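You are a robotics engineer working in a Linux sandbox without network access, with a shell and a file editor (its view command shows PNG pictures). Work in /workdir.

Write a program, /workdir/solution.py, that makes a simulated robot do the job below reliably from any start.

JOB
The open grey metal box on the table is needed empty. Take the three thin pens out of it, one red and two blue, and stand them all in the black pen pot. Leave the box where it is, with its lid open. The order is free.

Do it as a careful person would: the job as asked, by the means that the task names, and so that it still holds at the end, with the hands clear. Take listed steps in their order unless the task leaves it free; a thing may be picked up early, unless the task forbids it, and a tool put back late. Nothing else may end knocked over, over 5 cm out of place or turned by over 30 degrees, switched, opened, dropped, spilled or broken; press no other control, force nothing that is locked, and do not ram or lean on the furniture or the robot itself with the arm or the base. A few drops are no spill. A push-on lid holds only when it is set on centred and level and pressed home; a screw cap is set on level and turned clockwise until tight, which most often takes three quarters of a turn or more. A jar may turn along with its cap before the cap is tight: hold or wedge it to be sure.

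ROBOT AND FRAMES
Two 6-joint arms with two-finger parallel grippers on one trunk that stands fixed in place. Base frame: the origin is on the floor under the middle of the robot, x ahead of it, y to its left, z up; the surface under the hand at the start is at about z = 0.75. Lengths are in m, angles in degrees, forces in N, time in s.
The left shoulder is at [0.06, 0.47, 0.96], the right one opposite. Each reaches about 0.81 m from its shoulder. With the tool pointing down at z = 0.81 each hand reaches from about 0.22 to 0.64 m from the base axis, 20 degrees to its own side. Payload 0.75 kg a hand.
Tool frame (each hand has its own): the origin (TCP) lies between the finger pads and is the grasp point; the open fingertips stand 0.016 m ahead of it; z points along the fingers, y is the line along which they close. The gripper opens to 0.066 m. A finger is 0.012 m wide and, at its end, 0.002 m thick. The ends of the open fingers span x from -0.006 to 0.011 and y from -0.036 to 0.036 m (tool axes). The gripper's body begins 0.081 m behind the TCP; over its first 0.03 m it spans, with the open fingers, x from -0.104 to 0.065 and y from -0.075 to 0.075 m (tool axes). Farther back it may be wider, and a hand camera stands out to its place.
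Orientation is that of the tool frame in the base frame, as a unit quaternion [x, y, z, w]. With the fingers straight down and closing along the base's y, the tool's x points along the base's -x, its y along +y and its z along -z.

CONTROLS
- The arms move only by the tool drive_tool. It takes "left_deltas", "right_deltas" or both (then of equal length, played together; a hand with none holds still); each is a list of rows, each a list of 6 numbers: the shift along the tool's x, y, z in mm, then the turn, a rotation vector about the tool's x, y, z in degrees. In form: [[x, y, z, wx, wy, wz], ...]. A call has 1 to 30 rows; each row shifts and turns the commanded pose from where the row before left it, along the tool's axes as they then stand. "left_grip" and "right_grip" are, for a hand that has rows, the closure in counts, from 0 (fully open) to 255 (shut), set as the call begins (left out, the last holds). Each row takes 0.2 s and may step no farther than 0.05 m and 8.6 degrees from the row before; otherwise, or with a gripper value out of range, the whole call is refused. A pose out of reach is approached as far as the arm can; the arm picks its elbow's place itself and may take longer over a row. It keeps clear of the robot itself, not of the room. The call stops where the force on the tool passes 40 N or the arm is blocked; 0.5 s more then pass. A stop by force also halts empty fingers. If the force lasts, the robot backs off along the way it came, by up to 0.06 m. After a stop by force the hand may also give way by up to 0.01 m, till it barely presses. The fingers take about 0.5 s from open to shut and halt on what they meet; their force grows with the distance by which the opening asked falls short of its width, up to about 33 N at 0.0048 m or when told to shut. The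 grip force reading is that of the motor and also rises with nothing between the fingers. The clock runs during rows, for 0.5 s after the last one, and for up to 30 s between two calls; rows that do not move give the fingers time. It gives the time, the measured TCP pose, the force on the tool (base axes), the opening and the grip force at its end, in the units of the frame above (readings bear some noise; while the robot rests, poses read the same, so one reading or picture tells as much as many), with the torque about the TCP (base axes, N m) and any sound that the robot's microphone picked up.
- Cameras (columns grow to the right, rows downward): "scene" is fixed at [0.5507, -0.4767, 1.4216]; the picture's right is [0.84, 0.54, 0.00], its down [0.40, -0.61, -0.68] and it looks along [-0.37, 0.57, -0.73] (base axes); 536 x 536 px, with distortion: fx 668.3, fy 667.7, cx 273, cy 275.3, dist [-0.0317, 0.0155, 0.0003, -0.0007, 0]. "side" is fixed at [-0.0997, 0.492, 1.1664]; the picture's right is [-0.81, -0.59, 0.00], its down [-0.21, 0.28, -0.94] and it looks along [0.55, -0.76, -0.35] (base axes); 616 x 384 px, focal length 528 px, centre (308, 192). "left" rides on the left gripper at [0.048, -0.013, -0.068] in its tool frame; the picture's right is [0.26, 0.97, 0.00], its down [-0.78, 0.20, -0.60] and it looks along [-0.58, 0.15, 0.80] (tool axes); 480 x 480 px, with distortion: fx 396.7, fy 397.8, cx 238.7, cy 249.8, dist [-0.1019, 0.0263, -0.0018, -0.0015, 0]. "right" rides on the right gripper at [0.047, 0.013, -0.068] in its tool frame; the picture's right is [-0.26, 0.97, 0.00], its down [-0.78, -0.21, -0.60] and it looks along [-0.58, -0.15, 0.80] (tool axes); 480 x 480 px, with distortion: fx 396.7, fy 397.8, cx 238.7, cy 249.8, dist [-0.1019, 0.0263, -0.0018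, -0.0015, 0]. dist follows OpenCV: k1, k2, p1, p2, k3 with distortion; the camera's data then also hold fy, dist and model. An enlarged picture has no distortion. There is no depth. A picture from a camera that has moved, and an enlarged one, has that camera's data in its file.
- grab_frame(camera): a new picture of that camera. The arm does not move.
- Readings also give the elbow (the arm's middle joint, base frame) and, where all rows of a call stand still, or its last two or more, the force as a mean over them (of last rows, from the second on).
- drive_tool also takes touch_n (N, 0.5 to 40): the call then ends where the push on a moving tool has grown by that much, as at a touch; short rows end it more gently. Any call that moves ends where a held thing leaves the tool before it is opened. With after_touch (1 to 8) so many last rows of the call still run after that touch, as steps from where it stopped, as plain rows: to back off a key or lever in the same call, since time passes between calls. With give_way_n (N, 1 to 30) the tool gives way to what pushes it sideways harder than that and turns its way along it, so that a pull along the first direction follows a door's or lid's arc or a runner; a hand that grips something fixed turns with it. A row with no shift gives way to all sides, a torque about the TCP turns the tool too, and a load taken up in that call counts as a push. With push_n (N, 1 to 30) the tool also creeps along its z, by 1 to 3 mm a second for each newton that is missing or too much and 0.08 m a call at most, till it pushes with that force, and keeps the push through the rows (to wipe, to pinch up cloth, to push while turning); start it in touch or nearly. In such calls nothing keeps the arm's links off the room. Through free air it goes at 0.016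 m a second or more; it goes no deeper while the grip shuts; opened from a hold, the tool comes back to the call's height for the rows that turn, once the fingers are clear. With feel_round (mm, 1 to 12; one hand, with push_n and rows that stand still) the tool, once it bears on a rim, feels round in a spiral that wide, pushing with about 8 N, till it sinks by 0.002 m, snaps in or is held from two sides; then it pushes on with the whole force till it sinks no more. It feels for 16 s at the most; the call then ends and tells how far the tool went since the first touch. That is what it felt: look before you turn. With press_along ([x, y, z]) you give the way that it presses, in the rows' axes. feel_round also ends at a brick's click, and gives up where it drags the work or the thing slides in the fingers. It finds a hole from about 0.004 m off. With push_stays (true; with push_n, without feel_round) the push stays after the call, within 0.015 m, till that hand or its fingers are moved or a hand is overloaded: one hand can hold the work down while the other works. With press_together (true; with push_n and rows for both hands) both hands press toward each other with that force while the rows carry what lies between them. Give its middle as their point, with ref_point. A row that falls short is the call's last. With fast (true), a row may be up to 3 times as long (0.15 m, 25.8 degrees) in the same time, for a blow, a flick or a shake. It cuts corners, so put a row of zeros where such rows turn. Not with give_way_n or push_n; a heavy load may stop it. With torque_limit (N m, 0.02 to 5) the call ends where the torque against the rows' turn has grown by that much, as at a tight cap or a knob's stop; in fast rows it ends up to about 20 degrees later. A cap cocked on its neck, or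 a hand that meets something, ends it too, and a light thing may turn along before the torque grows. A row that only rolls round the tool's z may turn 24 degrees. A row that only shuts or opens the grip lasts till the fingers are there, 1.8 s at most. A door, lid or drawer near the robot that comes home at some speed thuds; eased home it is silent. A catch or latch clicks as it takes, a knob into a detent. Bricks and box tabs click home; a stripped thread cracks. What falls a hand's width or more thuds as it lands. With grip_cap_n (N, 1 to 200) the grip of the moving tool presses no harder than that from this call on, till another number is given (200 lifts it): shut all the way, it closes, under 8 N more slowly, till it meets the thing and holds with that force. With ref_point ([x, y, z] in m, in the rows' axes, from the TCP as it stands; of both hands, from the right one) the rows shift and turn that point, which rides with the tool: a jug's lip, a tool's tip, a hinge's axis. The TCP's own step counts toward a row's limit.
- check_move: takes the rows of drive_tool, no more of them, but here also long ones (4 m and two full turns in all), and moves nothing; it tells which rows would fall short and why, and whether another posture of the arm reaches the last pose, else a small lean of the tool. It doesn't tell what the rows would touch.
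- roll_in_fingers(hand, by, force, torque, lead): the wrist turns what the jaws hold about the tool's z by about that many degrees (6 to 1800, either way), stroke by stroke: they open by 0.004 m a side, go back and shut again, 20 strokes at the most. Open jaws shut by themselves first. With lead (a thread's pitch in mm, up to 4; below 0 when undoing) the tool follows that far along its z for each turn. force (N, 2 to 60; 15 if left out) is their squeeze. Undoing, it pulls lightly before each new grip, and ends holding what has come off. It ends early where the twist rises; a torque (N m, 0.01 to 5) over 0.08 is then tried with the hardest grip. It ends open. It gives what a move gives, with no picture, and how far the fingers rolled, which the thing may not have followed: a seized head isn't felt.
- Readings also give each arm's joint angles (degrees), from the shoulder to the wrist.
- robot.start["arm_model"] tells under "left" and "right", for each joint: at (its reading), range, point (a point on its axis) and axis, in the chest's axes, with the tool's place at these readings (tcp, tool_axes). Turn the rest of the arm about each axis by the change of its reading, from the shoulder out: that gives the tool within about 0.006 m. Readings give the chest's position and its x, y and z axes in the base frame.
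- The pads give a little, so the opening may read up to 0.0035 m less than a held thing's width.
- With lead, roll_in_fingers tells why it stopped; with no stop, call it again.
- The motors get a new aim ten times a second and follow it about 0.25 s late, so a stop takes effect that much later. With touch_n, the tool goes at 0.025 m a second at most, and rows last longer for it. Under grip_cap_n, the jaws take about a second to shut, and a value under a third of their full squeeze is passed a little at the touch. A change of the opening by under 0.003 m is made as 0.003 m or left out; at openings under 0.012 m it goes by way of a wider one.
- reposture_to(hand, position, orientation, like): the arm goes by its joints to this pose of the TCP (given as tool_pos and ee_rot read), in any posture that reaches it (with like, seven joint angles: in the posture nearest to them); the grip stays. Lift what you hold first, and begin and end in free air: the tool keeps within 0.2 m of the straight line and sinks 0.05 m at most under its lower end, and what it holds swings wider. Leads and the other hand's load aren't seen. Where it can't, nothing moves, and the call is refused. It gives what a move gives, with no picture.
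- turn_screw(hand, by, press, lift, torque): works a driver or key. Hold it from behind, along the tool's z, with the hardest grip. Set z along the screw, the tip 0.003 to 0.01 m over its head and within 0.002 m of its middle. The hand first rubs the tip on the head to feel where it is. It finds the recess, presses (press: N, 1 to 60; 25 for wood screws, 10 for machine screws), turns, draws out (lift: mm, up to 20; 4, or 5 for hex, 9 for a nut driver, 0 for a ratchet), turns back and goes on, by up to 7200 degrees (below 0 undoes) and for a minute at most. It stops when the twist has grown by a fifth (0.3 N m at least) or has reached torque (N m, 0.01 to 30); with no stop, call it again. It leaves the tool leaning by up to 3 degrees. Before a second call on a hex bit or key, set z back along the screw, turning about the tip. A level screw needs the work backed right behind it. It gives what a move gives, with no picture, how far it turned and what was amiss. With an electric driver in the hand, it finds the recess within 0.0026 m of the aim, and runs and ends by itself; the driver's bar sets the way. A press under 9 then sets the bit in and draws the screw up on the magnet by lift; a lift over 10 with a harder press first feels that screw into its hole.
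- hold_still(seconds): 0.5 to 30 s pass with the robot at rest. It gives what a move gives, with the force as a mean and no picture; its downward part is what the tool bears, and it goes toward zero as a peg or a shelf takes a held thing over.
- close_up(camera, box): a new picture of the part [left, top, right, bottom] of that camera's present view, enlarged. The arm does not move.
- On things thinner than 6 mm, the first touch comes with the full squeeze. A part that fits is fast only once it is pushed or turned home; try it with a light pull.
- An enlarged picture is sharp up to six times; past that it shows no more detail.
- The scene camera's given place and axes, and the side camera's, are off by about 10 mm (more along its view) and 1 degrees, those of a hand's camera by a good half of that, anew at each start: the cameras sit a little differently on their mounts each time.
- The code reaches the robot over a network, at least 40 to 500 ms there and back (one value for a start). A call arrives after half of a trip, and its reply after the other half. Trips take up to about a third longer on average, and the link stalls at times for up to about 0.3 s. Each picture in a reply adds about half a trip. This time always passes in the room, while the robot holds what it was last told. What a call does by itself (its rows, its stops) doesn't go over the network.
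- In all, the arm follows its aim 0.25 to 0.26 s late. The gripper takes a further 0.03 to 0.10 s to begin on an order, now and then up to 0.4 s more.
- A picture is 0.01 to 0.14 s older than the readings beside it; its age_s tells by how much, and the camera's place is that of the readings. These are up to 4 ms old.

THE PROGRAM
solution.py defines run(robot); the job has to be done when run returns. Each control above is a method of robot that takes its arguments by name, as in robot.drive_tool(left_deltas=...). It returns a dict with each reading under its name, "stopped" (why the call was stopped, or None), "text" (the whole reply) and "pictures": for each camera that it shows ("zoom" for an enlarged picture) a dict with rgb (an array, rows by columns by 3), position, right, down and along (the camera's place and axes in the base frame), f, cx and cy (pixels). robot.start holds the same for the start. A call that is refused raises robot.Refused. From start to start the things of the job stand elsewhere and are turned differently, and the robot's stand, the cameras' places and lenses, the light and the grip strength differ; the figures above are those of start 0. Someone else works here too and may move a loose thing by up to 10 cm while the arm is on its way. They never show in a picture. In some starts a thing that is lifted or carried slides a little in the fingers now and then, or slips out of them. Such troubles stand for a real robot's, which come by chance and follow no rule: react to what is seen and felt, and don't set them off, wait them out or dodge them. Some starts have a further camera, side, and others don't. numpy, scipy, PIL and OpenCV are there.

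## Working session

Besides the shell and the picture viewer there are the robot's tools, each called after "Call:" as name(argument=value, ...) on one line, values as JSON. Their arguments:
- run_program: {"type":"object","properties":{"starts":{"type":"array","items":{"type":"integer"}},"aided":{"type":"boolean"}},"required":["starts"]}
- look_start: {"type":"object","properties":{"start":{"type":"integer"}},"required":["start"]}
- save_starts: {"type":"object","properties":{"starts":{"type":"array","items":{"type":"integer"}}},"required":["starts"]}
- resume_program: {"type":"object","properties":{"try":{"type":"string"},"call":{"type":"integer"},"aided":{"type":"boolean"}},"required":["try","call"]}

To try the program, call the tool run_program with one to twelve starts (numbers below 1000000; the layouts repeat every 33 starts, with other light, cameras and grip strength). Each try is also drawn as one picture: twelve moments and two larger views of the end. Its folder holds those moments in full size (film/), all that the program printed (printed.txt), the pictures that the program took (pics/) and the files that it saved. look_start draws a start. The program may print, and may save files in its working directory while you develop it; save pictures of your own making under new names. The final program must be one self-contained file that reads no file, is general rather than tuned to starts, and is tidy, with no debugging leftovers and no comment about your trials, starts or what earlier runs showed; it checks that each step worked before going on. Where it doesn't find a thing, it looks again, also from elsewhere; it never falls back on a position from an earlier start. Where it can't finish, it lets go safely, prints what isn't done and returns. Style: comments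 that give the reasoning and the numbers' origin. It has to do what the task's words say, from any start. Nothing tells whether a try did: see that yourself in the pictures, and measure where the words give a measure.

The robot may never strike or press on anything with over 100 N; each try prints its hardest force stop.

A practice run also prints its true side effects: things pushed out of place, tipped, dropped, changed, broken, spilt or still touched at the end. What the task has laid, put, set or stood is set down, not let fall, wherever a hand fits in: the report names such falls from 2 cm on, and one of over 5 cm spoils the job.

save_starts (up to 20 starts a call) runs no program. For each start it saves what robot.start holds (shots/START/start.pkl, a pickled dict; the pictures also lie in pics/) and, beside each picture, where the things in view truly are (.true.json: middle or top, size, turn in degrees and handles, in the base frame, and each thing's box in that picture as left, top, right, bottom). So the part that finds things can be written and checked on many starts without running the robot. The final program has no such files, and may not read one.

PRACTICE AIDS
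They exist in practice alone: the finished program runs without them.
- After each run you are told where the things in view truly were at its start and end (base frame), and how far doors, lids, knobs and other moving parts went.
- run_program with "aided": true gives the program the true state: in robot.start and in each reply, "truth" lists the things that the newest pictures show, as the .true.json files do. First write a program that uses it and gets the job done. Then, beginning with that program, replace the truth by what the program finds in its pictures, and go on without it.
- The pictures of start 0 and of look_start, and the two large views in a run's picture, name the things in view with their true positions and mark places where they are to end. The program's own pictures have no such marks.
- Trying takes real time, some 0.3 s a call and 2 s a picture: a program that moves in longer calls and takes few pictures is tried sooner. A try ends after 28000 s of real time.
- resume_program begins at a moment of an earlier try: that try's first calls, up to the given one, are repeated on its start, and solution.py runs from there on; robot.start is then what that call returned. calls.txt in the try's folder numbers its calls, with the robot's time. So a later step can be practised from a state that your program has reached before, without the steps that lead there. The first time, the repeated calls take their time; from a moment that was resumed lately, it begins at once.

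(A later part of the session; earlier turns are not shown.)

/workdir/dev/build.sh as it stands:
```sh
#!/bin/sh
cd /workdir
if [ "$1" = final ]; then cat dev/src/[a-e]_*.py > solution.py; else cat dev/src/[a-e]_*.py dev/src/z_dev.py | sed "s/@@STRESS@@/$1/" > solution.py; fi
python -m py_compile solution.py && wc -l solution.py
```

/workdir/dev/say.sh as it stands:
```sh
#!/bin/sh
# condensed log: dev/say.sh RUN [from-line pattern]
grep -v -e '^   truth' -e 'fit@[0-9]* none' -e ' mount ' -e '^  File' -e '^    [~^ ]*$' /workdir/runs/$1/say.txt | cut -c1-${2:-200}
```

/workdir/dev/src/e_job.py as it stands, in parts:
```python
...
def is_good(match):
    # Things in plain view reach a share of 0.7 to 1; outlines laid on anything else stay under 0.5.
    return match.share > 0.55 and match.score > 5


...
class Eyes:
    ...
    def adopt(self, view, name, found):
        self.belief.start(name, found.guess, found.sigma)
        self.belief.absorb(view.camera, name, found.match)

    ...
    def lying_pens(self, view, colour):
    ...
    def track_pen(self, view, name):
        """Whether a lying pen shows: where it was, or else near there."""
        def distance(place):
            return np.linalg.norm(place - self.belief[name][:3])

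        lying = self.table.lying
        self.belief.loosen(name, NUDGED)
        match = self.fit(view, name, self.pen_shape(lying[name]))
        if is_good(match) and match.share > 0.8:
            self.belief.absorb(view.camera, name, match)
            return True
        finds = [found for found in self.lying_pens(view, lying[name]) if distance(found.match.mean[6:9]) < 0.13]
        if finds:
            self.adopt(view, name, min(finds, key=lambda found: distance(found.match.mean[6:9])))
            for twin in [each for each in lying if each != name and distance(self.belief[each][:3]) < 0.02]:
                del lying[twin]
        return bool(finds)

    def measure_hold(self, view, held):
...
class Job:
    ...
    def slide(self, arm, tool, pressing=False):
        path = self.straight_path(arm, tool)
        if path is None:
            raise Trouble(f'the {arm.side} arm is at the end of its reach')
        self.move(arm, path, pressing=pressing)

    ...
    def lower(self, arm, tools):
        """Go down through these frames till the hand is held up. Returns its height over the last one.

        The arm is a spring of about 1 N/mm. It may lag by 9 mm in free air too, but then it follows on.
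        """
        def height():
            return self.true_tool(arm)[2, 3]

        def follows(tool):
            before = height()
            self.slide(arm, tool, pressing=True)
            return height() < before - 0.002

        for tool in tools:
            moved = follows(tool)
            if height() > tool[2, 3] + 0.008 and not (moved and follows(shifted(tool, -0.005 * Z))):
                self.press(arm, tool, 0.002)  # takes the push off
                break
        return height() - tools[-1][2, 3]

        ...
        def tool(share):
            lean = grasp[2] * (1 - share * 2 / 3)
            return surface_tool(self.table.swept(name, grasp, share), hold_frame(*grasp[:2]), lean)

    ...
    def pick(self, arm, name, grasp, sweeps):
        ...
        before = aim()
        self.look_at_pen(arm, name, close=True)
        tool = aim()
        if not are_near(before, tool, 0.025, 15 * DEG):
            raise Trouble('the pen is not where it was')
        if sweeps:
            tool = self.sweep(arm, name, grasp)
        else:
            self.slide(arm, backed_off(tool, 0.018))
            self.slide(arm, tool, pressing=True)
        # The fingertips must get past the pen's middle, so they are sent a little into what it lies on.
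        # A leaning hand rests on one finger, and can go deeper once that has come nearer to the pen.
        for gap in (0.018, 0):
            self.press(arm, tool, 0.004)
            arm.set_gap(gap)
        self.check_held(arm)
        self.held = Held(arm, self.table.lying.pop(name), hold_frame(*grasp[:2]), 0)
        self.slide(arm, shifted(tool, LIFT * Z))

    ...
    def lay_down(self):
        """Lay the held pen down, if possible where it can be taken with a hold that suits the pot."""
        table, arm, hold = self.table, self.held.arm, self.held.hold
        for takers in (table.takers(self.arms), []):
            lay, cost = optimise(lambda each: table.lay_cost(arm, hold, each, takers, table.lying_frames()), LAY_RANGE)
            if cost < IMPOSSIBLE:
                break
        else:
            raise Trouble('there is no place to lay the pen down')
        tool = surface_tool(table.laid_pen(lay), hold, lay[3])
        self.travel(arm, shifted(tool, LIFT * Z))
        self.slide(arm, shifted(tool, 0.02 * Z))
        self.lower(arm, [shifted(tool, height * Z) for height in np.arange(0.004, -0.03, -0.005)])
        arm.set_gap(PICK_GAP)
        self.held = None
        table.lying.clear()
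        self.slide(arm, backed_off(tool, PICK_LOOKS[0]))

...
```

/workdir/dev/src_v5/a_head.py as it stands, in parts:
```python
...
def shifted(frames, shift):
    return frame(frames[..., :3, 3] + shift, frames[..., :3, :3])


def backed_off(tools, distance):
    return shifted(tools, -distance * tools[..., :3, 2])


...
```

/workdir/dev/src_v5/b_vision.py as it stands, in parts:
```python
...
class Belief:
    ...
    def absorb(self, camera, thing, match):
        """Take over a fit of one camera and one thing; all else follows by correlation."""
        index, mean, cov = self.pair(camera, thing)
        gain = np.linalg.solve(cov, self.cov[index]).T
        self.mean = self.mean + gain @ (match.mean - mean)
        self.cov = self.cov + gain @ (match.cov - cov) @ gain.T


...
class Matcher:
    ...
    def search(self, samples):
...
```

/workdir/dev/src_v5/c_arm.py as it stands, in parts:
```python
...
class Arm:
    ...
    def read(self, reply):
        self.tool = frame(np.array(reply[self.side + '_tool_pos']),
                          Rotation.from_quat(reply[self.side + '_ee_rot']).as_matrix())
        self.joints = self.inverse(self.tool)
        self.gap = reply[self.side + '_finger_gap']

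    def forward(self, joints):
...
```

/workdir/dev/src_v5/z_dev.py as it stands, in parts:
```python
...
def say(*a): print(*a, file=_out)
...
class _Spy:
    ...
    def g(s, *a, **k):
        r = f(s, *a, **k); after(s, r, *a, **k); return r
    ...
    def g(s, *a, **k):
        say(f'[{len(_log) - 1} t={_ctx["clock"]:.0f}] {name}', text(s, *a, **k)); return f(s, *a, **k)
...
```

Call:
run_program(starts=[0,10,7,16,3,20])

```text
start 0: the program ran to its end; ended at 490 s after 208 calls; force stops 0; side effects: none; picture: runs/021_start0/film.png
truly, at the start (base frame, m): pen middle [0.4, 0.0, 0.759], turned 0.0 degrees; pen pot top [0.377, -0.154, 0.754], turned -100.0 degrees; pen middle [0.4, 0.05, 0.759], turned 0.0 degrees; pen middle [0.4, 0.1, 0.759], turned 0.0 degrees; cash box hook middle [0.309, 0.139, 0.782], turned to 70.0 degrees (shut 0.0, open 70.0); pen pot middle [0.377, -0.154, 0.799], turned -100.0 degrees; cash box lid middle [0.53, 0.05, 0.883], turned to 105.0 degrees (shut 0.0, open 105.0); cash box middle [0.402, 0.05, 0.776], turned -90.0 degrees; left drawer of the table middle [0.498, 0.26, 0.655], slid to 0.0 (shut 0.0, open 0.31); right drawer of the table middle [0.498, -0.34, 0.655], slid to 0.0 (shut 0.0, open 0.31)
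truly, at the end (base frame, m): pen middle [0.375, -0.149, 0.813], turned -57.0 degrees; pen pot top [0.377, -0.154, 0.754], turned -100.0 degrees; pen middle [0.367, -0.155, 0.813], turned 68.0 degrees; pen middle [0.392, -0.157, 0.817], turned 112.0 degrees
truly, parts that move: cash box hook turns from 0 (shut) to 70 (open) degrees: 70 at the start, 70 to 70 on the way, 70 at the end; cash box lid turns from 0 (shut) to 105 (open) degrees: 105 at the start, 105 to 105 on the way, 105 at the end; left drawer of the table slides from 0 (shut) to 310 (open) mm: 0 at the start, 0 to 0 on the way, 0 at the end; right drawer of the table slides from 0 (shut) to 310 (open) mm: 0 at the start, 0 to 0 on the way, 0 at the end
calls 208 clock 490 real 553 l1/11.2/-1.4 l-1/11.4/-0.4 r3/9.2/0.0 l27/11.6/-1.6 l27/10.8/-1.0 [4, 2, 3] ['30:LOST', '54:T-wall', '158:T-wall']

start 10: the program ran to its end; ended at 414 s after 192 calls; force stops 0; side effects: none; picture: runs/021_start10/film.png
truly, at the start (base frame, m): pen middle [0.45, 0.118, 0.759], turned 0.0 degrees; pen pot top [0.365, -0.035, 0.754], turned 132.0 degrees; pen middle [0.45, 0.168, 0.759], turned 0.0 degrees; pen middle [0.45, 0.218, 0.759], turned 0.0 degrees; pen pot middle [0.365, -0.035, 0.799], turned 132.0 degrees; cash box hook middle [0.359, 0.257, 0.782], turned to 70.0 degrees (shut 0.0, open 70.0); cash box lid middle [0.58, 0.168, 0.883], turned to 105.0 degrees (shut 0.0, open 105.0); cash box middle [0.452, 0.168, 0.776], turned -90.0 degrees
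truly, at the end (base frame, m): pen middle [0.373, -0.049, 0.815], turned 44.0 degrees; pen pot top [0.367, -0.036, 0.754], turned 130.0 degrees; pen middle [0.365, -0.04, 0.813], turned 45.0 degrees; pen middle [0.379, -0.031, 0.814], turned 133.0 degrees; cash box hook middle [0.36, 0.262, 0.782], turned to 70.0 degrees (shut 0.0, open 70.0); cash box lid middle [0.58, 0.17, 0.883], turned to 105.0 degrees (shut 0.0, open 105.0); cash box middle [0.451, 0.172, 0.776], turned -91.0 degrees
truly, parts that move: cash box hook turns from 0 (shut) to 70 (open) degrees: 70 at the start, 70 to 70 on the way, 70 at the end; cash box lid turns from 0 (shut) to 105 (open) degrees: 105 at the start, 105 to 105 on the way, 105 at the end
calls 192 clock 414 real 508 l1/11.6/-1.7 l1/11.6/-0.6 l1/11.6/-0.6 l1/11.2/-1.8 l27/11.6/-1.6 [0, 2, 9] ['33:T-wall', '57:T-wall']

start 7: the program ran to its end; ended at 476 s after 188 calls; force stops 0; side effects: none; picture: runs/021_start7/film.png
truly, at the start (base frame, m): pen middle [0.45, 0.125, 0.759], turned 0.0 degrees; pen pot top [0.484, -0.061, 0.754], turned -158.0 degrees; pen middle [0.45, 0.175, 0.759], turned 0.0 degrees; pen middle [0.45, 0.225, 0.759], turned 0.0 degrees; cash box hook middle [0.359, 0.264, 0.782], turned to 70.0 degrees (shut 0.0, open 70.0); cash box lid middle [0.58, 0.175, 0.883], turned to 105.0 degrees (shut 0.0, open 105.0); cash box middle [0.452, 0.175, 0.776], turned -90.0 degrees; pen pot middle [0.484, -0.061, 0.799], turned -158.0 degrees
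truly, at the end (base frame, m): pen middle [0.449, 0.28, 0.758], turned -3.0 degrees; pen pot top [0.484, -0.061, 0.754], turned -158.0 degrees; pen middle [0.487, -0.066, 0.813], turned 148.0 degrees; pen middle [0.447, 0.292, 0.759], turned -2.0 degrees; cash box hook middle [0.359, 0.268, 0.782], turned to 70.0 degrees (shut 0.0, open 70.0)
truly, parts that move: cash box hook turns from 0 (shut) to 70 (open) degrees: 70 at the start, 70 to 70 on the way, 70 at the end; cash box lid turns from 0 (shut) to 105 (open) degrees: 105 at the start, 105 to 105 on the way, 105 at the end
Not done: a blue pen is not in the pot.
Not done: a blue pen is not in the pot.
calls 188 clock 476 real 565 l1/11.0/-1.6 l0/11.4/-2.3 l-1/9.1/0.1 [0] ['33:T-wall', '57:T-wall', '109:the pen is not where it was', '123:the pen is not where it was', '137:the pen is not where it was', '147:no hand can take a pen']

start 16: the program ran to its end; ended at 509 s after 224 calls; force stops 2, the hardest at 42 N; side effects: none; picture: runs/021_start16/film.png
truly, at the start (base frame, m): pen middle [0.45, -0.122, 0.759], turned 0.0 degrees; pen pot top [0.436, -0.344, 0.754], turned 115.0 degrees; pen middle [0.45, -0.072, 0.759], turned 0.0 degrees; pen middle [0.45, -0.022, 0.759], turned 0.0 degrees; pen pot middle [0.436, -0.344, 0.799], turned 115.0 degrees; cash box hook middle [0.359, 0.017, 0.782], turned to 70.0 degrees (shut 0.0, open 70.0); small flat parcel middle [0.626, -0.394, 0.761], turned -108.0 degrees; long flat parcel middle [0.686, -0.406, 0.814], turned -54.0 degrees; cash box middle [0.452, -0.072, 0.776], turned -90.0 degrees; cash box lid middle [0.58, -0.072, 0.883], turned to 105.0 degrees (shut 0.0, open 105.0); red basket middle [0.71, -0.46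, 0.81], turned -90.0 degrees; square parcel middle [0.648, -0.581, 0.77], turned -95.0 degrees; thin stick parcel middle [0.693, -0.522, 0.766], turned -18.0 degrees; big parcel middle [0.77, -0.407, 0.786], turned -90.0 degrees; tiny parcel middle [0.734, -0.585, 0.761], turned -1.0 degrees
truly, at the end (base frame, m): pen middle [0.451, -0.338, 0.815], turned 130.0 degrees; pen pot top [0.436, -0.344, 0.754], turned 115.0 degrees; pen middle [0.442, -0.346, 0.813], turned 134.0 degrees; pen middle [0.433, -0.356, 0.814], turned 139.0 degrees; pen pot middle [0.436, -0.344, 0.799], turned 115.0 degrees; long flat parcel middle [0.686, -0.406, 0.814], turned -54.0 degrees; small flat parcel middle [0.626, -0.394, 0.761], turned -108.0 degrees; red basket middle [0.71, -0.46, 0.81], turned -90.0 degrees; square parcel middle [0.648, -0.581, 0.77], turned -95.0 degrees; thin stick parcel middle [0.693, -0.522, 0.766], turned -18.0 degrees; cash box lid middle [0.581, -0.071, 0.883], turned to 105.0 degrees (shut 0.0, open 105.0)
truly, parts that move: cash box hook turns from 0 (shut) to 70 (open) degrees: 70 at the start, 70 to 70 on the way, 70 at the end; cash box lid turns from 0 (shut) to 105 (open) degrees: 105 at the start, 105 to 105 on the way, 105 at the end
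calls 224 clock 509 real 563 r-0/11.5/0.1 r2/11.2/-0.2 r0/11.2/1.0 r3/11.2/-1.0 r-27/8.6/-0.8 r0/11.5/-2.7 [1, 4, -2] ['38:T-wall', '62:T-wall', '161:the right arm was stopped: stopped in row 2 (right', '185:the right arm was stopped: stopped in row 3 (right']

start 3: the program ran to its end; ended at 485 s after 216 calls; force stops 0; side effects: none; picture: runs/021_start3/film.png
truly, at the start (base frame, m): pen middle [0.575, 0.1, 0.759], turned 0.0 degrees; pen pot top [0.475, -0.045, 0.754], turned 169.0 degrees; pen middle [0.575, 0.15, 0.759], turned 0.0 degrees; pen middle [0.575, 0.2, 0.759], turned 0.0 degrees; cash box hook middle [0.484, 0.239, 0.782], turned to 70.0 degrees (shut 0.0, open 70.0); cash box middle [0.577, 0.15, 0.776], turned -90.0 degrees; cash box lid middle [0.705, 0.15, 0.883], turned to 105.0 degrees (shut 0.0, open 105.0); pen pot middle [0.475, -0.045, 0.799], turned 169.0 degrees
truly, at the end (base frame, m): pen middle [0.47, -0.045, 0.818], turned -143.0 degrees; pen pot top [0.475, -0.045, 0.754], turned 169.0 degrees; pen middle [0.48, -0.045, 0.813], turned 169.0 degrees; pen middle [0.483, -0.035, 0.813], turned 171.0 degrees; cash box hook middle [0.481, 0.236, 0.782], turned to 70.0 degrees (shut 0.0, open 70.0); long flat parcel middle [0.686, -0.357, 0.814], turned -54.0 degrees
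truly, parts that move: cash box hook turns from 0 (shut) to 70 (open) degrees: 70 at the start, 70 to 70 on the way, 70 at the end; cash box lid turns from 0 (shut) to 105 (open) degrees: 105 at the start, 105 to 105 on the way, 105 at the end
calls 216 clock 485 real 568 l-3/11.1/-2.2 l-5/11.4/-1.5 l-1/11.4/-2.0 l27/8.4/-4.2 l27/8.1/-3.0 l-0/12.0/-1.4 [0, 1, 1] ['99:T-wall', '131:T-wall']

start 20: the program ran to its end; ended at 406 s after 156 calls; force stops 0; side effects: none; picture: runs/021_start20/film.png
truly, at the start (base frame, m): pen middle [0.5, -0.077, 0.759], turned 0.0 degrees; pen pot top [0.562, -0.218, 0.754], turned -119.0 degrees; pen middle [0.5, -0.027, 0.759], turned 0.0 degrees; pen middle [0.5, 0.023, 0.759], turned 0.0 degrees; cash box hook middle [0.409, 0.062, 0.782], turned to 70.0 degrees (shut 0.0, open 70.0); pen pot middle [0.562, -0.218, 0.799], turned -119.0 degrees; cash box middle [0.502, -0.027, 0.776], turned -90.0 degrees; cash box lid middle [0.63, -0.027, 0.883], turned to 105.0 degrees (shut 0.0, open 105.0); small flat parcel middle [0.676, -0.444, 0.761], turned -108.0 degrees
truly, at the end (base frame, m): pen middle [0.5, -0.142, 0.76], turned 0.0 degrees; pen middle [0.496, -0.131, 0.759], turned 1.0 degrees; pen middle [0.566, -0.22, 0.813], turned 138.0 degrees
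truly, parts that move: cash box hook turns from 0 (shut) to 70 (open) degrees: 70 at the start, 70 to 70 on the way, 70 at the end; cash box lid turns from 0 (shut) to 105 (open) degrees: 105 at the start, 105 to 105 on the way, 105 at the end
Not done: a red pen is not in the pot.
Not done: a blue pen is not in the pot.
calls 156 clock 406 real 470 r5/9.2/-0.3 r0/9.0/0.3 r13/11.2/-3.3 [5] ['30:LOST', '52:T-wall', '75:T-wall', '113:no hand can take a pen']
```

```bash
cd /workdir; dev/say.sh 021_start16 230 | grep -v "fit@" | grep -B7 -A2 STOPPED | cut -c1-215; echo; dev/say.sh 021_start20 200 | grep -v -e "fit@" -e "go@" | sed -n '/\[75\] TROUBLE/,$p' | head -30;  echo; dev/say.sh 021_start7 200 | grep -v -e "go@" | sed -n '/\[9[0-9] .*survey/,/\[109\] TROUBLE/p' | cut -c1-170 | tail -32
```

```text
[154 t=337] lay_down 
   go@155 right n14 p [ 429.  -250.2  854.6] err [0.  0.9 3.4] dq [ 0.1 -0.5  0.1 -0.1 -0.1  0.1] q [ 43  17 116 -48  39  98] lead [-0.4  0.9  0.2  0.1 -0.6 -0. ] F [2.2, 4.2, 6.2] gap 0.0086
   go@156 right n5 p [ 424.9 -249.9  795.6] err [1.2 2.4 3.6] dq [ 0.1 -0.4 -0.2  0.2 -0.  -0.5] q [ 44  25 118 -60  33 113] lead [ 0.1  0.8  0.4 -0.2 -0.6  0.5] F [3.1, 3.2, 5.2] gap 0.0086
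   go@157 right n2 p [ 422.4 -251.8  775.5] err [-1.5  0.5 -0.4] dq [ 0.2 -0.   0.3 -0.7 -0.1  1.1] q [ 44  28 119 -65  31 119] lead [ 0.1  0.8  0.4 -0.2 -0.6  0.5] F [3.1, 2.1, 5.2] gap 0.0086
   go@158 right n1 p [ 423.3 -254.1  770.3] err [-0.6 -1.8 -0.6] dq [-0.1 -0.   0.2 -0.   0.   0.2] q [ 44  29 119 -65  31 119] lead [-0.4  0.8 -0.4 -0.2 -0.6  0.5] F [-9.3, -8.6, 5.9] gap 0.0086
   go@159 right n1 p [ 424.9 -253.7  768.5] err [ 0.9 -1.4  2.6] dq [-0.1 -0.3  0.   0.1  0.4 -0. ] q [ 44  30 118 -66  31 120] lead [-0.4  0.8 -0.4 -0.2 -0.6  0.5] F [-13.0, -8.0, 13.4] gap 0.0086
   go@160 right n1 p [ 425.9 -253.3  767.6] err [ 1.9 -1.   6.7] dq [-0.1 -0.9  0.1  0.5  0.6 -0.6] q [ 44  30 118 -67  31 121] lead [-0.4  0.8 -0.4 -0.2 -0.6  0.5] F [-15.8, -10.2, 20.5] gap 0.0086
   STOPPED stopped in row 2 (right hand): the force on the tool passed its limit at 40 N (the readings are from after the stop); the commanded pose is now the measured one
   go@161 right n1 p [ 426.9 -252.9  767.8] err [ 2.9 -0.6 11.9] dq [-0.  -1.7  0.1  0.9  1.  -1. ] q [ 44  30 118 -67  31 122] lead [0. 0. 0. 0. 0. 0.] F [-1.5, 1.5, 2.8] gap 0.0086
[161] TROUBLE the right arm was stopped: stopped in row 2 (right hand): the force on the tool passed its limit at 40 N (the readings are from after the stop); the commanded pose is now the measured one
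--
   plan_pick right blue 0 False [ 34.4 -50.    2.4] cost 0.69
   CHOSE right blue 0 blue [ 402.3 -231.   755.     0.     0.   -11.4] [ 34.4 -50.    2.4] 
[177 t=386] pick 
   gap@178 right 0.032 -> 0.033
   go@180 right n48 p [ 274.3 -209.9  876.1] err [-0.6  0.6 -0.6] dq [ 0.4  0.2  0.1 -0.7  0.1  0.7] q [ 70   5 131 -49  48 117] lead [ 0.   0.6  0.   0.7 -0.1 -0.7] F [1.4, 3.8, 7.2] gap 0.033
   go@182 right n5 p [ 313.2 -216.3  814.8] err [1.5 3.  1.3] dq [ 0.2  0.2 -0.5 -0.3  0.3  0.3] q [ 63  16 131 -63  38 127] lead [-0.2  0.5 -0.7  0.3 -0.4 -0.3] F [-5.9, -10.6, 5.3] gap 0.033
   go@184 right n4 p [ 338.  -227.3  777.3] err [1.6 0.7 1.5] dq [-0.2 -0.2 -0.  -0.5 -0.1  0.4] q [ 58  24 131 -77  33 139] lead [-0.   0.7  0.   0.5 -0.3 -0.4] F [-0.3, 1.9, 5.0] gap 0.033
   STOPPED stopped in row 3 (right hand): the force on the tool passed its limit at 42 N (the readings are from after the stop); the commanded pose is now the measured one
   go@185 right n2 p [ 346.7 -221.4  768.1] err [0.1 7.7 6.8] dq [ 0.8 -0.8 -0.3 -0.3  0.4  0.5] q [ 57  26 130 -81  32 142] lead [0. 0. 0. 0. 0. 0.] F [0.7, 1.6, 0.1] gap 0.0413
[185] TROUBLE the right arm was stopped: stopped in row 3 (right hand): the force on the tool passed its limit at 42 N (the readings are from after the stop); the commanded pose is now the measured one

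[75] TROUBLE T-wall
[75 t=184] recover 
   gap@76 right 0.024 -> 0.0232
[77 t=189] survey 
   gap@79 right 0.066 -> 0.066
   PENS [('red 0', 'red', array([ 498. , -127.7,  759.1,   -0. ,    0. ,    0.8])), ('blue 0', 'blue', array([ 502.7, -138.5,  759. ,   -0. ,    0. ,    2.9])), ('blue 1', 'blue', array([498.9,  19.4,
   plan_pick right blue 1 False [ 18.3 -34.   12.8] cost 1.01
   CHOSE right blue 1 blue [498.9  19.4 759.1  -0.    0.1   0.5] [ 18.3 -34.   12.8] 
[80 t=197] pick 
   gap@81 right 0.032 -> 0.0332
   gap@90 right 0.018 -> 0.0192
   gap@92 right 0 -> 0.0112
[93 t=230] put_away 
   plan_stand [-188.4   19.2   -0.9  -15.9    6.8] cost 0.33
[94 t=230] stand 
   WATCHED pen [ 578.1 -206.9  976.7] pot [ 565.1 -213.5]
   plan_stand [-203.2   20.1   -1.3  -13.6   11.6] cost 0.31
   LOWERED short 4.6
   gap@109 right 0.024 -> 0.0242
   gap@112 right 0.066 -> 0.066
   INPOT 1 of 1 [('blue', array([ 568.7, -215.4,  813. ]), 34, 140)]
[113] TROUBLE no hand can take a pen
[113 t=261] recover 
[114 t=275] survey 
   gap@116 right 0.066 -> 0.066
   PENS [('red 0', 'red', array([ 498.6, -127.2,  759.1,   -0. ,    0. ,    1. ])), ('blue 0', 'blue', array([ 503.3, -138. ,  759. ,   -0. ,    0. ,    3.1]))]
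   PENS [('red 0', 'red', array([ 500.3, -130.3,  759. ,   -0. ,    0.1,    0.5]))]
   PENS [('red 0', 'red', array([ 501. , -130.6,  759. ,    0. ,    0.1,    1.3]))]
   PENS []
   PENS []

[96 t=214] survey 
   gap@99 left 0.066 -> 0.0657
   fit@100 scene light line sc 39.4 sh 0.64 chi 0.7 cam [  0.5   4.1 -11.    0.    0.4  -0.1] obj [448.8 175.  750.1   0.1   0.   -0.3]
   fit@100 scene light line sc 39.2 sh 0.64 chi 0.8 cam [  0.4   4.3 -10.8   0.    0.4  -0.1] obj [448.9 174.9 750.1   0.1   0.   -0.3]
   fit@100 scene dark step sc 31.2 sh 0.89 chi 0.5 cam [  0.5   4.1 -11.4   0.    0.4  -0.1] obj [484.7 -64.3 750.4  -0.   -0.   -1.4]
   PENS []
   fit@101 side light line sc 39.4 sh 0.69 chi 1.2 cam [-6.  -2.8 -8.8  0.   0.1 -0.7] obj [449.5 174.9 750.1   0.1   0.   -0.5]
   fit@101 side light line sc 41.6 sh 0.71 chi 1.3 cam [-2.  -2.8 -9.8  0.2 -0.  -0.9] obj [452.  173.2 750.1   0.1   0.   -1.8]
   fit@101 side dark step sc 39.0 sh 0.97 chi 0.3 cam [-5.5 -2.7 -9.3 -0.   0.1 -0.7] obj [484.7 -64.4 750.4  -0.   -0.   -1.3]
   PENS []
   fit@102 left light line sc 27.3 sh 0.79 chi 1.3 cam [-0.3 -4.8  4.6 -0.8 -2.5 -1.3] obj [449.5 175.6 750.    0.1   0.   -0.5]
   fit@102 left light line sc 27.1 sh 0.78 chi 1.1 cam [ 0.1  0.1  5.  -0.8 -2.4 -0.3] obj [453.6 182.4 750.    0.1   0.    0.5]
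   fit@102 left dark step sc 35.8 sh 0.98 chi 2.5 cam [ 0.4 -3.5  2.8 -1.1 -2.5 -1.4] obj [484.5 -63.4 750.1  -0.   -0.   -1.2]
   PENS []
   fit@103 right light line sc 37.7 sh 0.70 chi 0.6 cam [-3.5 -0.6  2.1 -0.2 -0.3  1.3] obj [449.6 175.1 750.3   0.    0.   -0.5]
   fit@103 right light line sc 38.1 sh 0.70 chi 0.4 cam [-1.7 -1.7  2.3 -0.3 -0.3  1.7] obj [447.7 174.5 750.3   0.    0.   -0.1]
   fit@103 right dark step sc 32.2 sh 0.88 chi 0.7 cam [-3.5 -0.5  2.1 -0.2 -0.3  1.3] obj [485.2 -63.4 750.1  -0.   -0.   -1.4]
   PENS []
   fit@105 left light line sc 36.3 sh 0.79 chi 1.5 cam [ 1.  -5.3 -0.2  0.1  2.6 -2. ] obj [449.5 175.5 750.3   0.    0.   -0.4]
   fit@105 left light line sc 38.1 sh 0.81 chi 1.4 cam [ 0.1 -1.9 -0.2  0.1  2.7 -0.8] obj [449.3 179.1 750.3   0.    0.    0.8]
   fit@105 left dark step sc 8.4 sh 0.76 chi 0.9 cam [ 0.7 -5.1 -0.2  0.1  2.6 -2. ] obj [425.2 281.1 759.   -0.   -0.  175.8]
   fit@105 left dark step sc 18.6 sh 0.93 chi 0.6 cam [ 1.2 -5.1 -0.4  0.   2.6 -2.1] obj [449.7 279.3 759.1  -0.   -0.   -4.1]
   PENS [('blue 0', 'blue', array([449.7, 279.3, 759.1,  -0. ,  -0. ,  -4.1]))]
   plan_sweep left blue 0 [  7.1 -11.1  27. ] cost 1.84
   CHOSE left blue 0 blue [449.7 279.3 759.1  -0.   -0.   -4.1] [  7.1 -11.1  27. ] SWEEP
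[105 t=236] pick 
   gap@106 left 0.032 -> 0.0315
   fit@109 left light line sc 12.4 sh 0.78 chi 0.8 cam [-0.  -3.9 -2.3  0.1  2.1 -1.5] obj [449.6 176.1 750.3   0.    0.   -0.4]
   fit@109 left light line sc 12.9 sh 0.78 chi 0.5 cam [ 0.2 -1.1 -0.6 -0.   2.3 -0.5] obj [450.6 180.6 750.3   0.    0.    0.3]
   fit@109 left dark step sc 13.0 sh 0.73 chi 0.4 cam [-1.3 -4.3 -1.9  0.1  1.8 -1.6] obj [449.7 280.1 759.1  -0.    0.   -4.3]
[109] TROUBLE the pen is not where it was
```

```bash
cd /workdir; cat > dev/t17.py <<'E'
# forces at the end of lowering steps, from dev logs
import re,glob,sys,numpy as np
pat=re.compile(r'go@(\d+) (\w+) n(\d+) p \[([^\]]*)\] err \[([^\]]*)\].* F \[([^\]]*)\] gap ([\d.]+)')
f=lambda t:np.array([float(x) for x in t.replace(',',' ').split()])
pick,pot,lay=[],[],[]
for run in sorted(glob.glob('runs/01[4-9]_*')+glob.glob('runs/02*_*')):
    try: L=open(run+'/say.txt').read().split('\n')
    except: continue
    goes=[];mode=None
    for l in L:
        m=pat.search(l)
        if m:
            p=f(m[4]);sh=np.array([60,470 if m[2]=='left' else -470])
            goes.append((run[5:],int(m[1]),np.linalg.norm(p[:2]-sh),p[2],f(m[5])[2],f(m[6])[2],np.linalg.norm(f(m[6]))))
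        if '] stand' in l: mode='pot'
        if '] lay_down' in l: mode='lay'
        if 'gap@' in l and ' 0.018 ->' in l and len(goes)>3 and goes[-1][3]<800: pick.append(goes[-3:])
        if 'LOWERED' in l: (pot if mode=='pot' else lay).append(goes[-6:])
np.set_printoptions(precision=1,suppress=True,linewidth=200)
P=np.array([[g[2:] for g in x] for x in pick]);print('picks',len(P))
for i,n in enumerate(('18mm over','at pen','press')):
    print(n,'lag',np.percentile(P[:,i,2],[0,5,50,95,100]),'Fz',np.percentile(P[:,i,3],[0,5,50,95,99,100]),'|F|',np.percentile(P[:,i,4],[50,95,100]))
for x in sorted(pick,key=lambda x:-x[1][5])[:8]: print(x[1][:2],np.array(x[1][2:]),np.array(x[2][2:]))
Q=np.array([[g[2:] for g in x] for x in pot]);print('pot',len(Q))
for i in range(6): print(i,'lag',np.percentile(Q[:,i,2],[0,5,50,95,100]),'Fz',np.percentile(Q[:,i,3],[0,5,50,95,99,100]))
for x in lay: print(x[0][:2],round(x[0][2]),[(round(g[4]),round(g[5])) for g in x])
E
python dev/t17.py
```

```text
picks 206
18mm over lag [-5.2 -2.4  0.6  4.1  7.1] Fz [-4.7  1.4  4.7  6.5  7.   7.3] |F| [13.4 26.4 30.9]
at pen lag [-4.3 -1.   1.3  5.2  7.5] Fz [-5.8  2.2  5.5 10.4 11.7 26.7] |F| [16.3 29.3 36.9]
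press lag [ 0.   1.5  3.9  8.  11.5] Fz [-0.2  4.4  9.2 15.8 21.2 25.6] |F| [18.5 28.5 32.5]
('021_start16', 198) [378.4 767.    5.2  26.7  36.9] [377.4 766.8   3.8  16.2  18.6]
('017_start23', 147) [370.4 773.3   3.5  12.1  15.6] [370.5 773.2   3.9  11.4  15.1]
('020_start7', 190) [503.6 772.7   2.6  11.7  15.6] [503.9 772.7   4.   13.1  14.1]
('020_start9', 145) [472.1 778.8   2.5  11.7  18.4] [473.4 778.5   3.7  11.3  15.7]
('016_start18', 24) [445.9 771.5   2.6  11.4  13.5] [446.9 771.5   4.   11.6  11.7]
('016_start26', 92) [577.2 773.5   6.   11.3  23.3] [579.4 773.6   4.1   7.9  22.5]
('020_start9', 163) [462.9 778.    3.5  11.3  19.2] [464.3 777.9   3.9  11.8  21.3]
('017_start30', 132) [534.6 772.4   2.4  11.2  14.2] [535.6 772.4   4.   10.9  17.4]
pot 134
0 lag [-10.1  -4.9   0.2   4.1   7.5] Fz [2.5 3.7 5.4 6.9 7.5 7.5]
1 lag [-15.8  -3.8   0.2   4.3   7.9] Fz [-9.1  3.6  5.3  6.6  7.1  7.5]
2 lag [-11.2  -4.6   0.1   4.1   8.6] Fz [-1.5  3.8  5.   6.4  7.1  7.7]
3 lag [-7.4 -4.3  0.6  4.6 14.2] Fz [-1.4  4.   5.   7.2 11.7 11.9]
4 lag [-9.1 -1.9  1.1  5.9 27.1] Fz [ 3.2  3.9  5.5  9.2 15.3 25.6]
5 lag [-3.3 -1.8  0.2  4.7  9.3] Fz [-10.2   1.7   5.3   8.2  10.8  11.3]
('014_start6', 76) 489 [(8, -4), (2, 5), (-1, 6), (4, 12), (9, 17), (0, 7)]
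('014_start7', 109) 557 [(1, 6), (1, 5), (0, 5), (1, 5), (8, 13), (0, 5)]
('015_start6', 95) 614 [(-2, 1), (4, 5), (0, 5), (4, 8), (11, 15), (0, 5)]
('016_start26', 99) 588 [(-1, 2), (4, 4), (0, 6), (5, 10), (10, 13), (0, 7)]
('016_start32', 33) 673 [(2, 4), (3, 4), (0, 5), (6, 7), (13, 11), (0, 3)]
('016_start32', 113) 676 [(2, 6), (4, 5), (2, 4), (7, 12), (14, 12), (0, 5)]
('016_start32', 175) 689 [(2, 6), (4, 4), (2, 5), (7, 9), (14, 10), (0, 3)]
('017_start26', 86) 530 [(6, 5), (-1, 5), (2, 6), (8, 14), (13, 20), (2, 5)]
('017_start32', 33) 519 [(0, 4), (0, 5), (1, 8), (8, 16), (13, 20), (2, 6)]
('017_start32', 95) 498 [(4, 4), (1, 7), (4, 10), (11, 22), (16, 28), (2, 11)]
('017_start32', 173) 587 [(-1, 5), (-3, 5), (2, 8), (8, 14), (13, 18), (2, 8)]
('017_start6', 114) 547 [(0, 5), (1, 5), (7, 15), (14, 21), (19, 24), (2, 6)]
('017_start6', 191) 570 [(-3, 4), (2, 5), (4, 7), (10, 12), (15, 18), (2, 3)]
('020_start16', 154) 425 [(3, 7), (3, 4), (3, 7), (8, 17), (13, 25), (2, -8)]
('020_start7', 136) 486 [(0, 5), (0, 6), (4, 10), (8, 15), (12, 20), (2, 8)]
('020_start7', 172) 576 [(-1, 5), (-2, 5), (0, 6), (5, 12), (9, 13), (2, 6)]
('021_start16', 166) 436 [(1, 7), (1, 5), (2, 8), (7, 18), (12, 25), (2, 4)]
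('021_start3', 161) 518 [(-1, 6), (1, 6), (0, 6), (5, 13), (10, 20), (2, 10)]
```

```bash
cd /workdir; python - <<'E'
p='dev/src/e_job.py'; s=open(p).read()
def rep(a,b,n=1):
    global s
    assert s.count(a)==n,(a,s.count(a)); s=s.replace(a,b)
rep('''        The arm is a spring of about 1 N/mm. It may lag by 9 mm in free air too, but then it follows on.
        """''','''        The arm is a spring of 1 N/mm when stretched out and of nearly 4 near its shoulder. In free air,
        friction reads as up to 8 N upward and may make it lag by 9 mm, but then it follows on.
        """''')
rep('''            moved = follows(tool)
            if height() > tool[2, 3] + 0.008 and not (moved and follows(shifted(tool, -0.005 * Z))):
''','''            moved = follows(tool)
            lags = height() > tool[2, 3] + 0.008
            if arm.force[2] > 12 or lags and not (moved and follows(shifted(tool, -0.005 * Z))):
''')
rep('''            self.slide(arm, backed_off(tool, 0.018))
            self.slide(arm, tool, pressing=True)
''','''            self.slide(arm, backed_off(tool, 0.018))
            self.lower(arm, [backed_off(tool, distance) for distance in (0.008, 0.004, 0.0)])
''')
rep('''        self.lower(arm, [shifted(tool, height * Z) for height in np.arange(0.004, -0.03, -0.005)])
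''','''        self.lower(arm, [shifted(tool, height * Z) for height in np.arange(0.008, -0.03, -0.004)])
''')
rep('''        if is_good(match) and match.share > 0.8:
            self.belief.absorb(view.camera, name, match)
            return True
        finds = [found for found in self.lying_pens(view, lying[name]) if distance(found.match.mean[6:9]) < 0.13]
        if finds:
            self.adopt(view, name, min(finds, key=lambda found: distance(found.match.mean[6:9])))
            for twin in [each for each in lying if each != name and distance(self.belief[each][:3]) < 0.02]:
                del lying[twin]
        return bool(finds)
''','''        if not is_good(match) or match.share < 0.8:
            finds = [found for found in self.lying_pens(view, lying[name]) if distance(found.match.mean[6:9]) < 0.13]
            if finds:
                self.adopt(view, name, min(finds, key=lambda found: distance(found.match.mean[6:9])))
                for twin in [each for each in lying if each != name and distance(self.belief[each][:3]) < 0.02]:
                    del lying[twin]
                return True
            if not is_good(match) or match.share < 0.68:  # a pen that touches another loses one edge
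                return False
        self.belief.absorb(view.camera, name, match)
        return True
''')
open(p,'w').write(s)
p='dev/src/c_arm.py'; s=open(p).read()
rep('''        self.gap = reply[self.side + '_finger_gap']
''','''        self.gap, self.force = reply[self.side + '_finger_gap'], reply[self.side + '_force']
''')
open(p,'w').write(s)
E
dev/build.sh travel
```

```text
1682 solution.py
```

Call:
run_program(starts=[1,4,12,14,19,26,29,32])

```text
start 1: the program ran to its end; ended at 523 s after 203 calls; force stops 0; side effects: blue pen was dropped, not set down; picture: runs/022_start1/film.png
truly, at the start (base frame, m): pen middle [0.45, 0.02, 0.759], turned 0.0 degrees; pen pot top [0.475, -0.155, 0.754], turned -8.0 degrees; pen middle [0.45, 0.07, 0.759], turned 0.0 degrees; pen middle [0.45, 0.12, 0.759], turned 0.0 degrees; cash box hook middle [0.359, 0.159, 0.782], turned to 70.0 degrees (shut 0.0, open 70.0); pen pot middle [0.475, -0.155, 0.799], turned -8.0 degrees; cash box lid middle [0.58, 0.07, 0.883], turned to 105.0 degrees (shut 0.0, open 105.0); cash box middle [0.452, 0.07, 0.776], turned -90.0 degrees
truly, at the end (base frame, m): pen middle [0.616, -0.115, 0.756], turned 170.0 degrees; pen pot top [0.475, -0.155, 0.754], turned -8.0 degrees; pen middle [0.478, -0.16, 0.813], turned 159.0 degrees; pen middle [0.489, -0.145, 0.815], turned 145.0 degrees; cash box hook middle [0.359, 0.16, 0.782], turned to 70.0 degrees (shut 0.0, open 70.0)
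truly, parts that move: cash box hook turns from 0 (shut) to 70 (open) degrees: 70 at the start, 70 to 70 on the way, 70 at the end; cash box lid turns from 0 (shut) to 105 (open) degrees: 105 at the start, 105 to 105 on the way, 105 at the end
Not done: a blue pen is not in the pot.
calls 203 clock 523 real 622 r4/8.8/-1.4 l-0/11.7/-0.5 r-2/11.2/0.1 r-9/12.0/-0.5 l4/11.4/-2.3 [-3, 2] ['36:T-travel', '59:T-travel', '82:T-travel', '155:no hand can take a pen']

start 4: the program ran to its end; ended at 497 s after 199 calls; force stops 0; side effects: blue pen on the floor; picture: runs/022_start4/film.png
truly, at the start (base frame, m): pen middle [0.45, -0.043, 0.759], turned 0.0 degrees; pen pot top [0.35, -0.262, 0.754], turned -89.0 degrees; pen middle [0.45, 0.007, 0.759], turned 0.0 degrees; pen middle [0.45, 0.057, 0.759], turned 0.0 degrees; pen pot middle [0.35, -0.262, 0.799], turned -89.0 degrees; cash box hook middle [0.359, 0.096, 0.782], turned to 70.0 degrees (shut 0.0, open 70.0); cash box lid middle [0.58, 0.007, 0.883], turned to 105.0 degrees (shut 0.0, open 105.0); cash box middle [0.452, 0.007, 0.776], turned -90.0 degrees; small flat parcel middle [0.626, -0.345, 0.761], turned -108.0 degrees; long flat parcel middle [0.686, -0.357, 0.814], turned -54.0 degrees; red basket middle [0.71, -0.41, 0.81], turned -90.0 degrees
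truly, at the end (base frame, m): pen pot top [0.35, -0.262, 0.754], turned -89.0 degrees; pen middle [0.345, -0.258, 0.813], turned -87.0 degrees; pen middle [0.36, -0.242, 0.82], turned -64.0 degrees; pen pot middle [0.35, -0.262, 0.799], turned -89.0 degrees
truly, parts that move: cash box hook turns from 0 (shut) to 70 (open) degrees: 70 at the start, 70 to 70 on the way, 70 at the end; cash box lid turns from 0 (shut) to 105 (open) degrees: 105 at the start, 105 to 105 on the way, 105 at the end
Not done: a blue pen is not in the pot.
calls 199 clock 497 real 572 r2/11.3/-0.6 r5/10.7/-0.8 r-0/10.1/0.0 r12/11.9/-0.9 r14/9.6/-1.4 [0, 7] ['35:T-travel', '59:T-travel', '82:T-travel']

start 12: the program ran to its end; ended at 690 s after 252 calls; force stops 0; side effects: none; picture: runs/022_start12/film.png
truly, at the start (base frame, m): pen middle [0.45, 0.196, 0.759], turned 0.0 degrees; pen pot top [0.545, -0.068, 0.754], turned -139.0 degrees; pen middle [0.45, 0.246, 0.759], turned 0.0 degrees; pen middle [0.45, 0.296, 0.759], turned 0.0 degrees; cash box hook middle [0.359, 0.335, 0.782], turned to 70.0 degrees (shut 0.0, open 70.0); cash box middle [0.452, 0.246, 0.776], turned -90.0 degrees; cash box lid middle [0.58, 0.246, 0.883], turned to 105.0 degrees (shut 0.0, open 105.0); pen pot middle [0.545, -0.068, 0.799], turned -139.0 degrees
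truly, at the end (base frame, m): pen middle [0.458, 0.218, 0.759], turned -9.0 degrees; pen pot top [0.545, -0.068, 0.754], turned -139.0 degrees; pen middle [0.448, 0.21, 0.76], turned -9.0 degrees; pen middle [0.61, -0.036, 0.754], turned 146.0 degrees; cash box hook middle [0.36, 0.333, 0.782], turned to 70.0 degrees (shut 0.0, open 70.0); long flat parcel middle [0.686, -0.457, 0.814], turned -54.0 degrees; small flat parcel middle [0.626, -0.445, 0.761], turned -108.0 degrees; cash box lid middle [0.582, 0.245, 0.883], turned to 105.0 degrees (shut 0.0, open 105.0)
truly, parts that move: cash box hook turns from 0 (shut) to 70 (open) degrees: 70 at the start, 70 to 70 on the way, 70 at the end; cash box lid turns from 0 (shut) to 105 (open) degrees: 105 at the start, 105 to 105 on the way, 105 at the end
Not done: a red pen is not in the pot.
Not done: a blue pen is not in the pot.
Not done: a blue pen is not in the pot.
calls 252 clock 690 real 837 l2/11.5/-0.6 l2/11.5/-1.3  ['34:T-travel', '59:T-travel', '78:there is no pen in the left hand', '98:there is no pen in the left hand', '117:there is no pen in the left hand', '122:no hand can take a pen', '165:there is no pen in the left hand', '186:there is no pen in the left hand', '208:there is no pen in the left hand', '214:no hand can take a pen']

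start 14: the program ran to its end; ended at 622 s after 259 calls; force stops 0; side effects: none; picture: runs/022_start14/film.png
truly, at the start (base frame, m): pen middle [0.45, -0.06, 0.759], turned 0.0 degrees; pen pot top [0.326, -0.249, 0.754], turned 147.0 degrees; pen middle [0.45, -0.01, 0.759], turned 0.0 degrees; pen middle [0.45, 0.04, 0.759], turned 0.0 degrees; pen pot middle [0.326, -0.249, 0.799], turned 147.0 degrees; cash box hook middle [0.359, 0.079, 0.782], turned to 70.0 degrees (shut 0.0, open 70.0); cash box lid middle [0.58, -0.01, 0.883], turned to 105.0 degrees (shut 0.0, open 105.0); cash box middle [0.452, -0.01, 0.776], turned -90.0 degrees; small flat parcel middle [0.626, -0.395, 0.761], turned -108.0 degrees; long flat parcel middle [0.686, -0.407, 0.814], turned -54.0 degrees
truly, at the end (base frame, m): pen middle [0.329, -0.226, 0.817], turned -20.0 degrees; pen pot top [0.326, -0.249, 0.754], turned 147.0 degrees; pen middle [0.321, -0.245, 0.812], turned -41.0 degrees; pen middle [0.303, -0.247, 0.821], turned -48.0 degrees; pen pot middle [0.326, -0.249, 0.799], turned 147.0 degrees; small flat parcel middle [0.626, -0.395, 0.761], turned -108.0 degrees; long flat parcel middle [0.686, -0.407, 0.814], turned -54.0 degrees; red basket middle [0.71, -0.46, 0.81], turned -90.0 degrees; square parcel middle [0.648, -0.581, 0.77], turned -95.0 degrees
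truly, parts that move: cash box hook turns from 0 (shut) to 70 (open) degrees: 70 at the start, 70 to 70 on the way, 70 at the end; cash box lid turns from 0 (shut) to 105 (open) degrees: 105 at the start, 105 to 105 on the way, 105 at the end
calls 259 clock 622 real 675 r-0/9.1/-0.8 r-0/9.4/-1.2 r0/9.2/0.8 r4/10.8/-1.2 r11/9.1/-0.9 r0/8.3/-0.2 r-2/11.6/-1.0 [3, 1, 1] ['35:T-travel', '56:there is no pen in the right hand', '80:T-travel', '103:T-travel', '155:LOST']

start 19: the program ran to its end; ended at 663 s after 288 calls; force stops 0; side effects: none; picture: runs/022_start19/film.png
truly, at the start (base frame, m): pen middle [0.432, 0.0, 0.759], turned 0.0 degrees; pen pot top [0.31, -0.202, 0.754], turned -111.0 degrees; pen middle [0.432, 0.05, 0.759], turned 0.0 degrees; pen middle [0.432, 0.1, 0.759], turned 0.0 degrees; cash box hook middle [0.341, 0.139, 0.782], turned to 70.0 degrees (shut 0.0, open 70.0); pen pot middle [0.31, -0.202, 0.799], turned -111.0 degrees; cash box lid middle [0.562, 0.05, 0.883], turned to 105.0 degrees (shut 0.0, open 105.0); cash box middle [0.434, 0.05, 0.776], turned -90.0 degrees
truly, at the end (base frame, m): pen middle [0.303, -0.199, 0.812], turned -69.0 degrees; pen pot top [0.31, -0.202, 0.754], turned -111.0 degrees; pen middle [0.313, -0.194, 0.812], turned -71.0 degrees; pen middle [0.306, -0.217, 0.814], turned 143.0 degrees; pen pot middle [0.31, -0.202, 0.799], turned -111.0 degrees; small flat parcel middle [0.676, -0.445, 0.761], turned -108.0 degrees; long flat parcel middle [0.736, -0.457, 0.814], turned -54.0 degrees; red basket middle [0.76, -0.51, 0.81], turned -90.0 degrees
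truly, parts that move: cash box hook turns from 0 (shut) to 70 (open) degrees: 70 at the start, 70 to 70 on the way, 70 at the end; cash box lid turns from 0 (shut) to 105 (open) degrees: 105 at the start, 105 to 105 on the way, 105 at the end
calls 288 clock 663 real 717 l1/12.0/-1.2 l-3/11.5/-0.7 r17/9.0/0.4 r-9/8.0/-2.0 r-0/11.5/0.0 r3/12.0/-0.9 l-9/9.0/1.7 l4/11.8/-1.3 [0, 2, 0] ['35:T-travel', '59:T-travel', '83:T-travel', '209:no hand can take a pen']

start 26: the program ran to its end; ended at 689 s after 279 calls; force stops 0; side effects: blue pen was dropped, not set down; picture: runs/022_start26/film.png
truly, at the start (base frame, m): pen middle [0.519, 0.0, 0.759], turned 0.0 degrees; pen pot top [0.516, -0.194, 0.754], turned -118.0 degrees; pen middle [0.519, 0.05, 0.759], turned 0.0 degrees; pen middle [0.519, 0.1, 0.759], turned 0.0 degrees; cash box hook middle [0.428, 0.139, 0.782], turned to 70.0 degrees (shut 0.0, open 70.0); cash box middle [0.521, 0.05, 0.776], turned -90.0 degrees; cash box lid middle [0.649, 0.05, 0.883], turned to 105.0 degrees (shut 0.0, open 105.0); pen pot middle [0.516, -0.194, 0.799], turned -118.0 degrees
truly, at the end (base frame, m): pen middle [0.633, -0.147, 0.755], turned 179.0 degrees; pen pot top [0.516, -0.194, 0.754], turned -118.0 degrees; pen middle [0.52, -0.201, 0.813], turned 171.0 degrees; pen middle [0.523, -0.187, 0.813], turned 165.0 degrees
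truly, parts that move: cash box hook turns from 0 (shut) to 70 (open) degrees: 70 at the start, 70 to 70 on the way, 70 at the end; cash box lid turns from 0 (shut) to 105 (open) degrees: 105 at the start, 105 to 105 on the way, 105 at the end
Not done: a blue pen is not in the pot.
calls 279 clock 689 real 784 r9/8.9/0.0 r18/8.9/0.0 r-18/9.2/-0.2 l-0/11.9/-0.9 r0/10.2/-1.1 l4/8.3/0.1 r-3/9.2/0.0 [1, 1] ['36:T-travel', '59:T-travel', '81:T-travel', '99:there is no pen in the right hand', '235:no hand can take a pen']

start 29: the program ran to its end; ended at 876 s after 350 calls; force stops 1, the hardest at 40 N; side effects: none; picture: runs/022_start29/film.png
truly, at the start (base frame, m): pen middle [0.45, -0.043, 0.759], turned 0.0 degrees; pen pot top [0.397, -0.35, 0.754], turned 166.0 degrees; pen middle [0.45, 0.007, 0.759], turned 0.0 degrees; pen middle [0.45, 0.057, 0.759], turned 0.0 degrees; cash box hook middle [0.359, 0.096, 0.782], turned to 70.0 degrees (shut 0.0, open 70.0); cash box middle [0.452, 0.007, 0.776], turned -90.0 degrees; cash box lid middle [0.58, 0.007, 0.883], turned to 105.0 degrees (shut 0.0, open 105.0); pen pot middle [0.397, -0.35, 0.799], turned 166.0 degrees; small flat parcel middle [0.626, -0.344, 0.761], turned -108.0 degrees; long flat parcel middle [0.686, -0.356, 0.814], turned -54.0 degrees; red basket middle [0.71, -0.41, 0.81], turned -90.0 degrees
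truly, at the end (base frame, m): pen middle [0.29, -0.252, 0.755], turned 15.0 degrees; pen pot top [0.397, -0.35, 0.754], turned 166.0 degrees; pen middle [0.388, -0.36, 0.814], turned 113.0 degrees; pen middle [0.399, -0.355, 0.812], turned 107.0 degrees; pen pot middle [0.397, -0.35, 0.799], turned 166.0 degrees
truly, parts that move: cash box hook turns from 0 (shut) to 70 (open) degrees: 70 at the start, 70 to 70 on the way, 70 at the end; cash box lid turns from 0 (shut) to 105 (open) degrees: 105 at the start, 105 to 105 on the way, 105 at the end
Not done: a blue pen is not in the pot.
calls 350 clock 876 real 914 r0/11.5/-0.6 r0/11.5/-0.5 r4/10.9/-1.8 r-12/9.2/0.4 r13/9.2/-0.6 r-27/9.0/-1.9 r-1/11.8/-1.2 [6, 3] ['34:T-travel', '55:LOST', '74:LOST', '96:T-travel', '119:T-travel', '170:there is no pen in the right hand', '188:there is no pen in the right hand', '207:there is no pen in the right hand', '212:no hand can take a pen', '266:LOST']

start 32: the program ran to its end; ended at 900 s after 358 calls; force stops 0; side effects: none; picture: runs/022_start32/film.png
truly, at the start (base frame, m): pen middle [0.531, 0.05, 0.759], turned 0.0 degrees; pen pot top [0.615, -0.123, 0.754], turned -2.0 degrees; pen middle [0.531, 0.1, 0.759], turned 0.0 degrees; pen middle [0.531, 0.15, 0.759], turned 0.0 degrees; cash box hook middle [0.44, 0.189, 0.782], turned to 70.0 degrees (shut 0.0, open 70.0); pen pot middle [0.615, -0.123, 0.799], turned -2.0 degrees; cash box middle [0.533, 0.1, 0.776], turned -90.0 degrees; cash box lid middle [0.661, 0.1, 0.883], turned to 105.0 degrees (shut 0.0, open 105.0)
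truly, at the end (base frame, m): pen middle [0.623, -0.141, 0.815], turned -172.0 degrees; pen pot top [0.615, -0.123, 0.754], turned -2.0 degrees; pen middle [0.621, -0.118, 0.813], turned 167.0 degrees; pen middle [0.616, -0.129, 0.815], turned 178.0 degrees
truly, parts that move: cash box hook turns from 0 (shut) to 70 (open) degrees: 70 at the start, 70 to 70 on the way, 70 at the end; cash box lid turns from 0 (shut) to 105 (open) degrees: 105 at the start, 105 to 105 on the way, 105 at the end
calls 358 clock 900 real 996 l1/11.3/-1.7 r-1/11.9/0.0 l-0/9.3/-0.2 l0/8.3/0.2 r-1/9.2/0.1 l-3/11.7/-1.9 r-2/11.6/-1.4 l7/8.9/-5.0 r2/11.4/1.3 [5, 2, 3] ['32:LOST', '56:T-travel', '79:T-travel', '98:LOST', '117:LOST', '139:T-travel', '227:LOST', '316:LOST']
```

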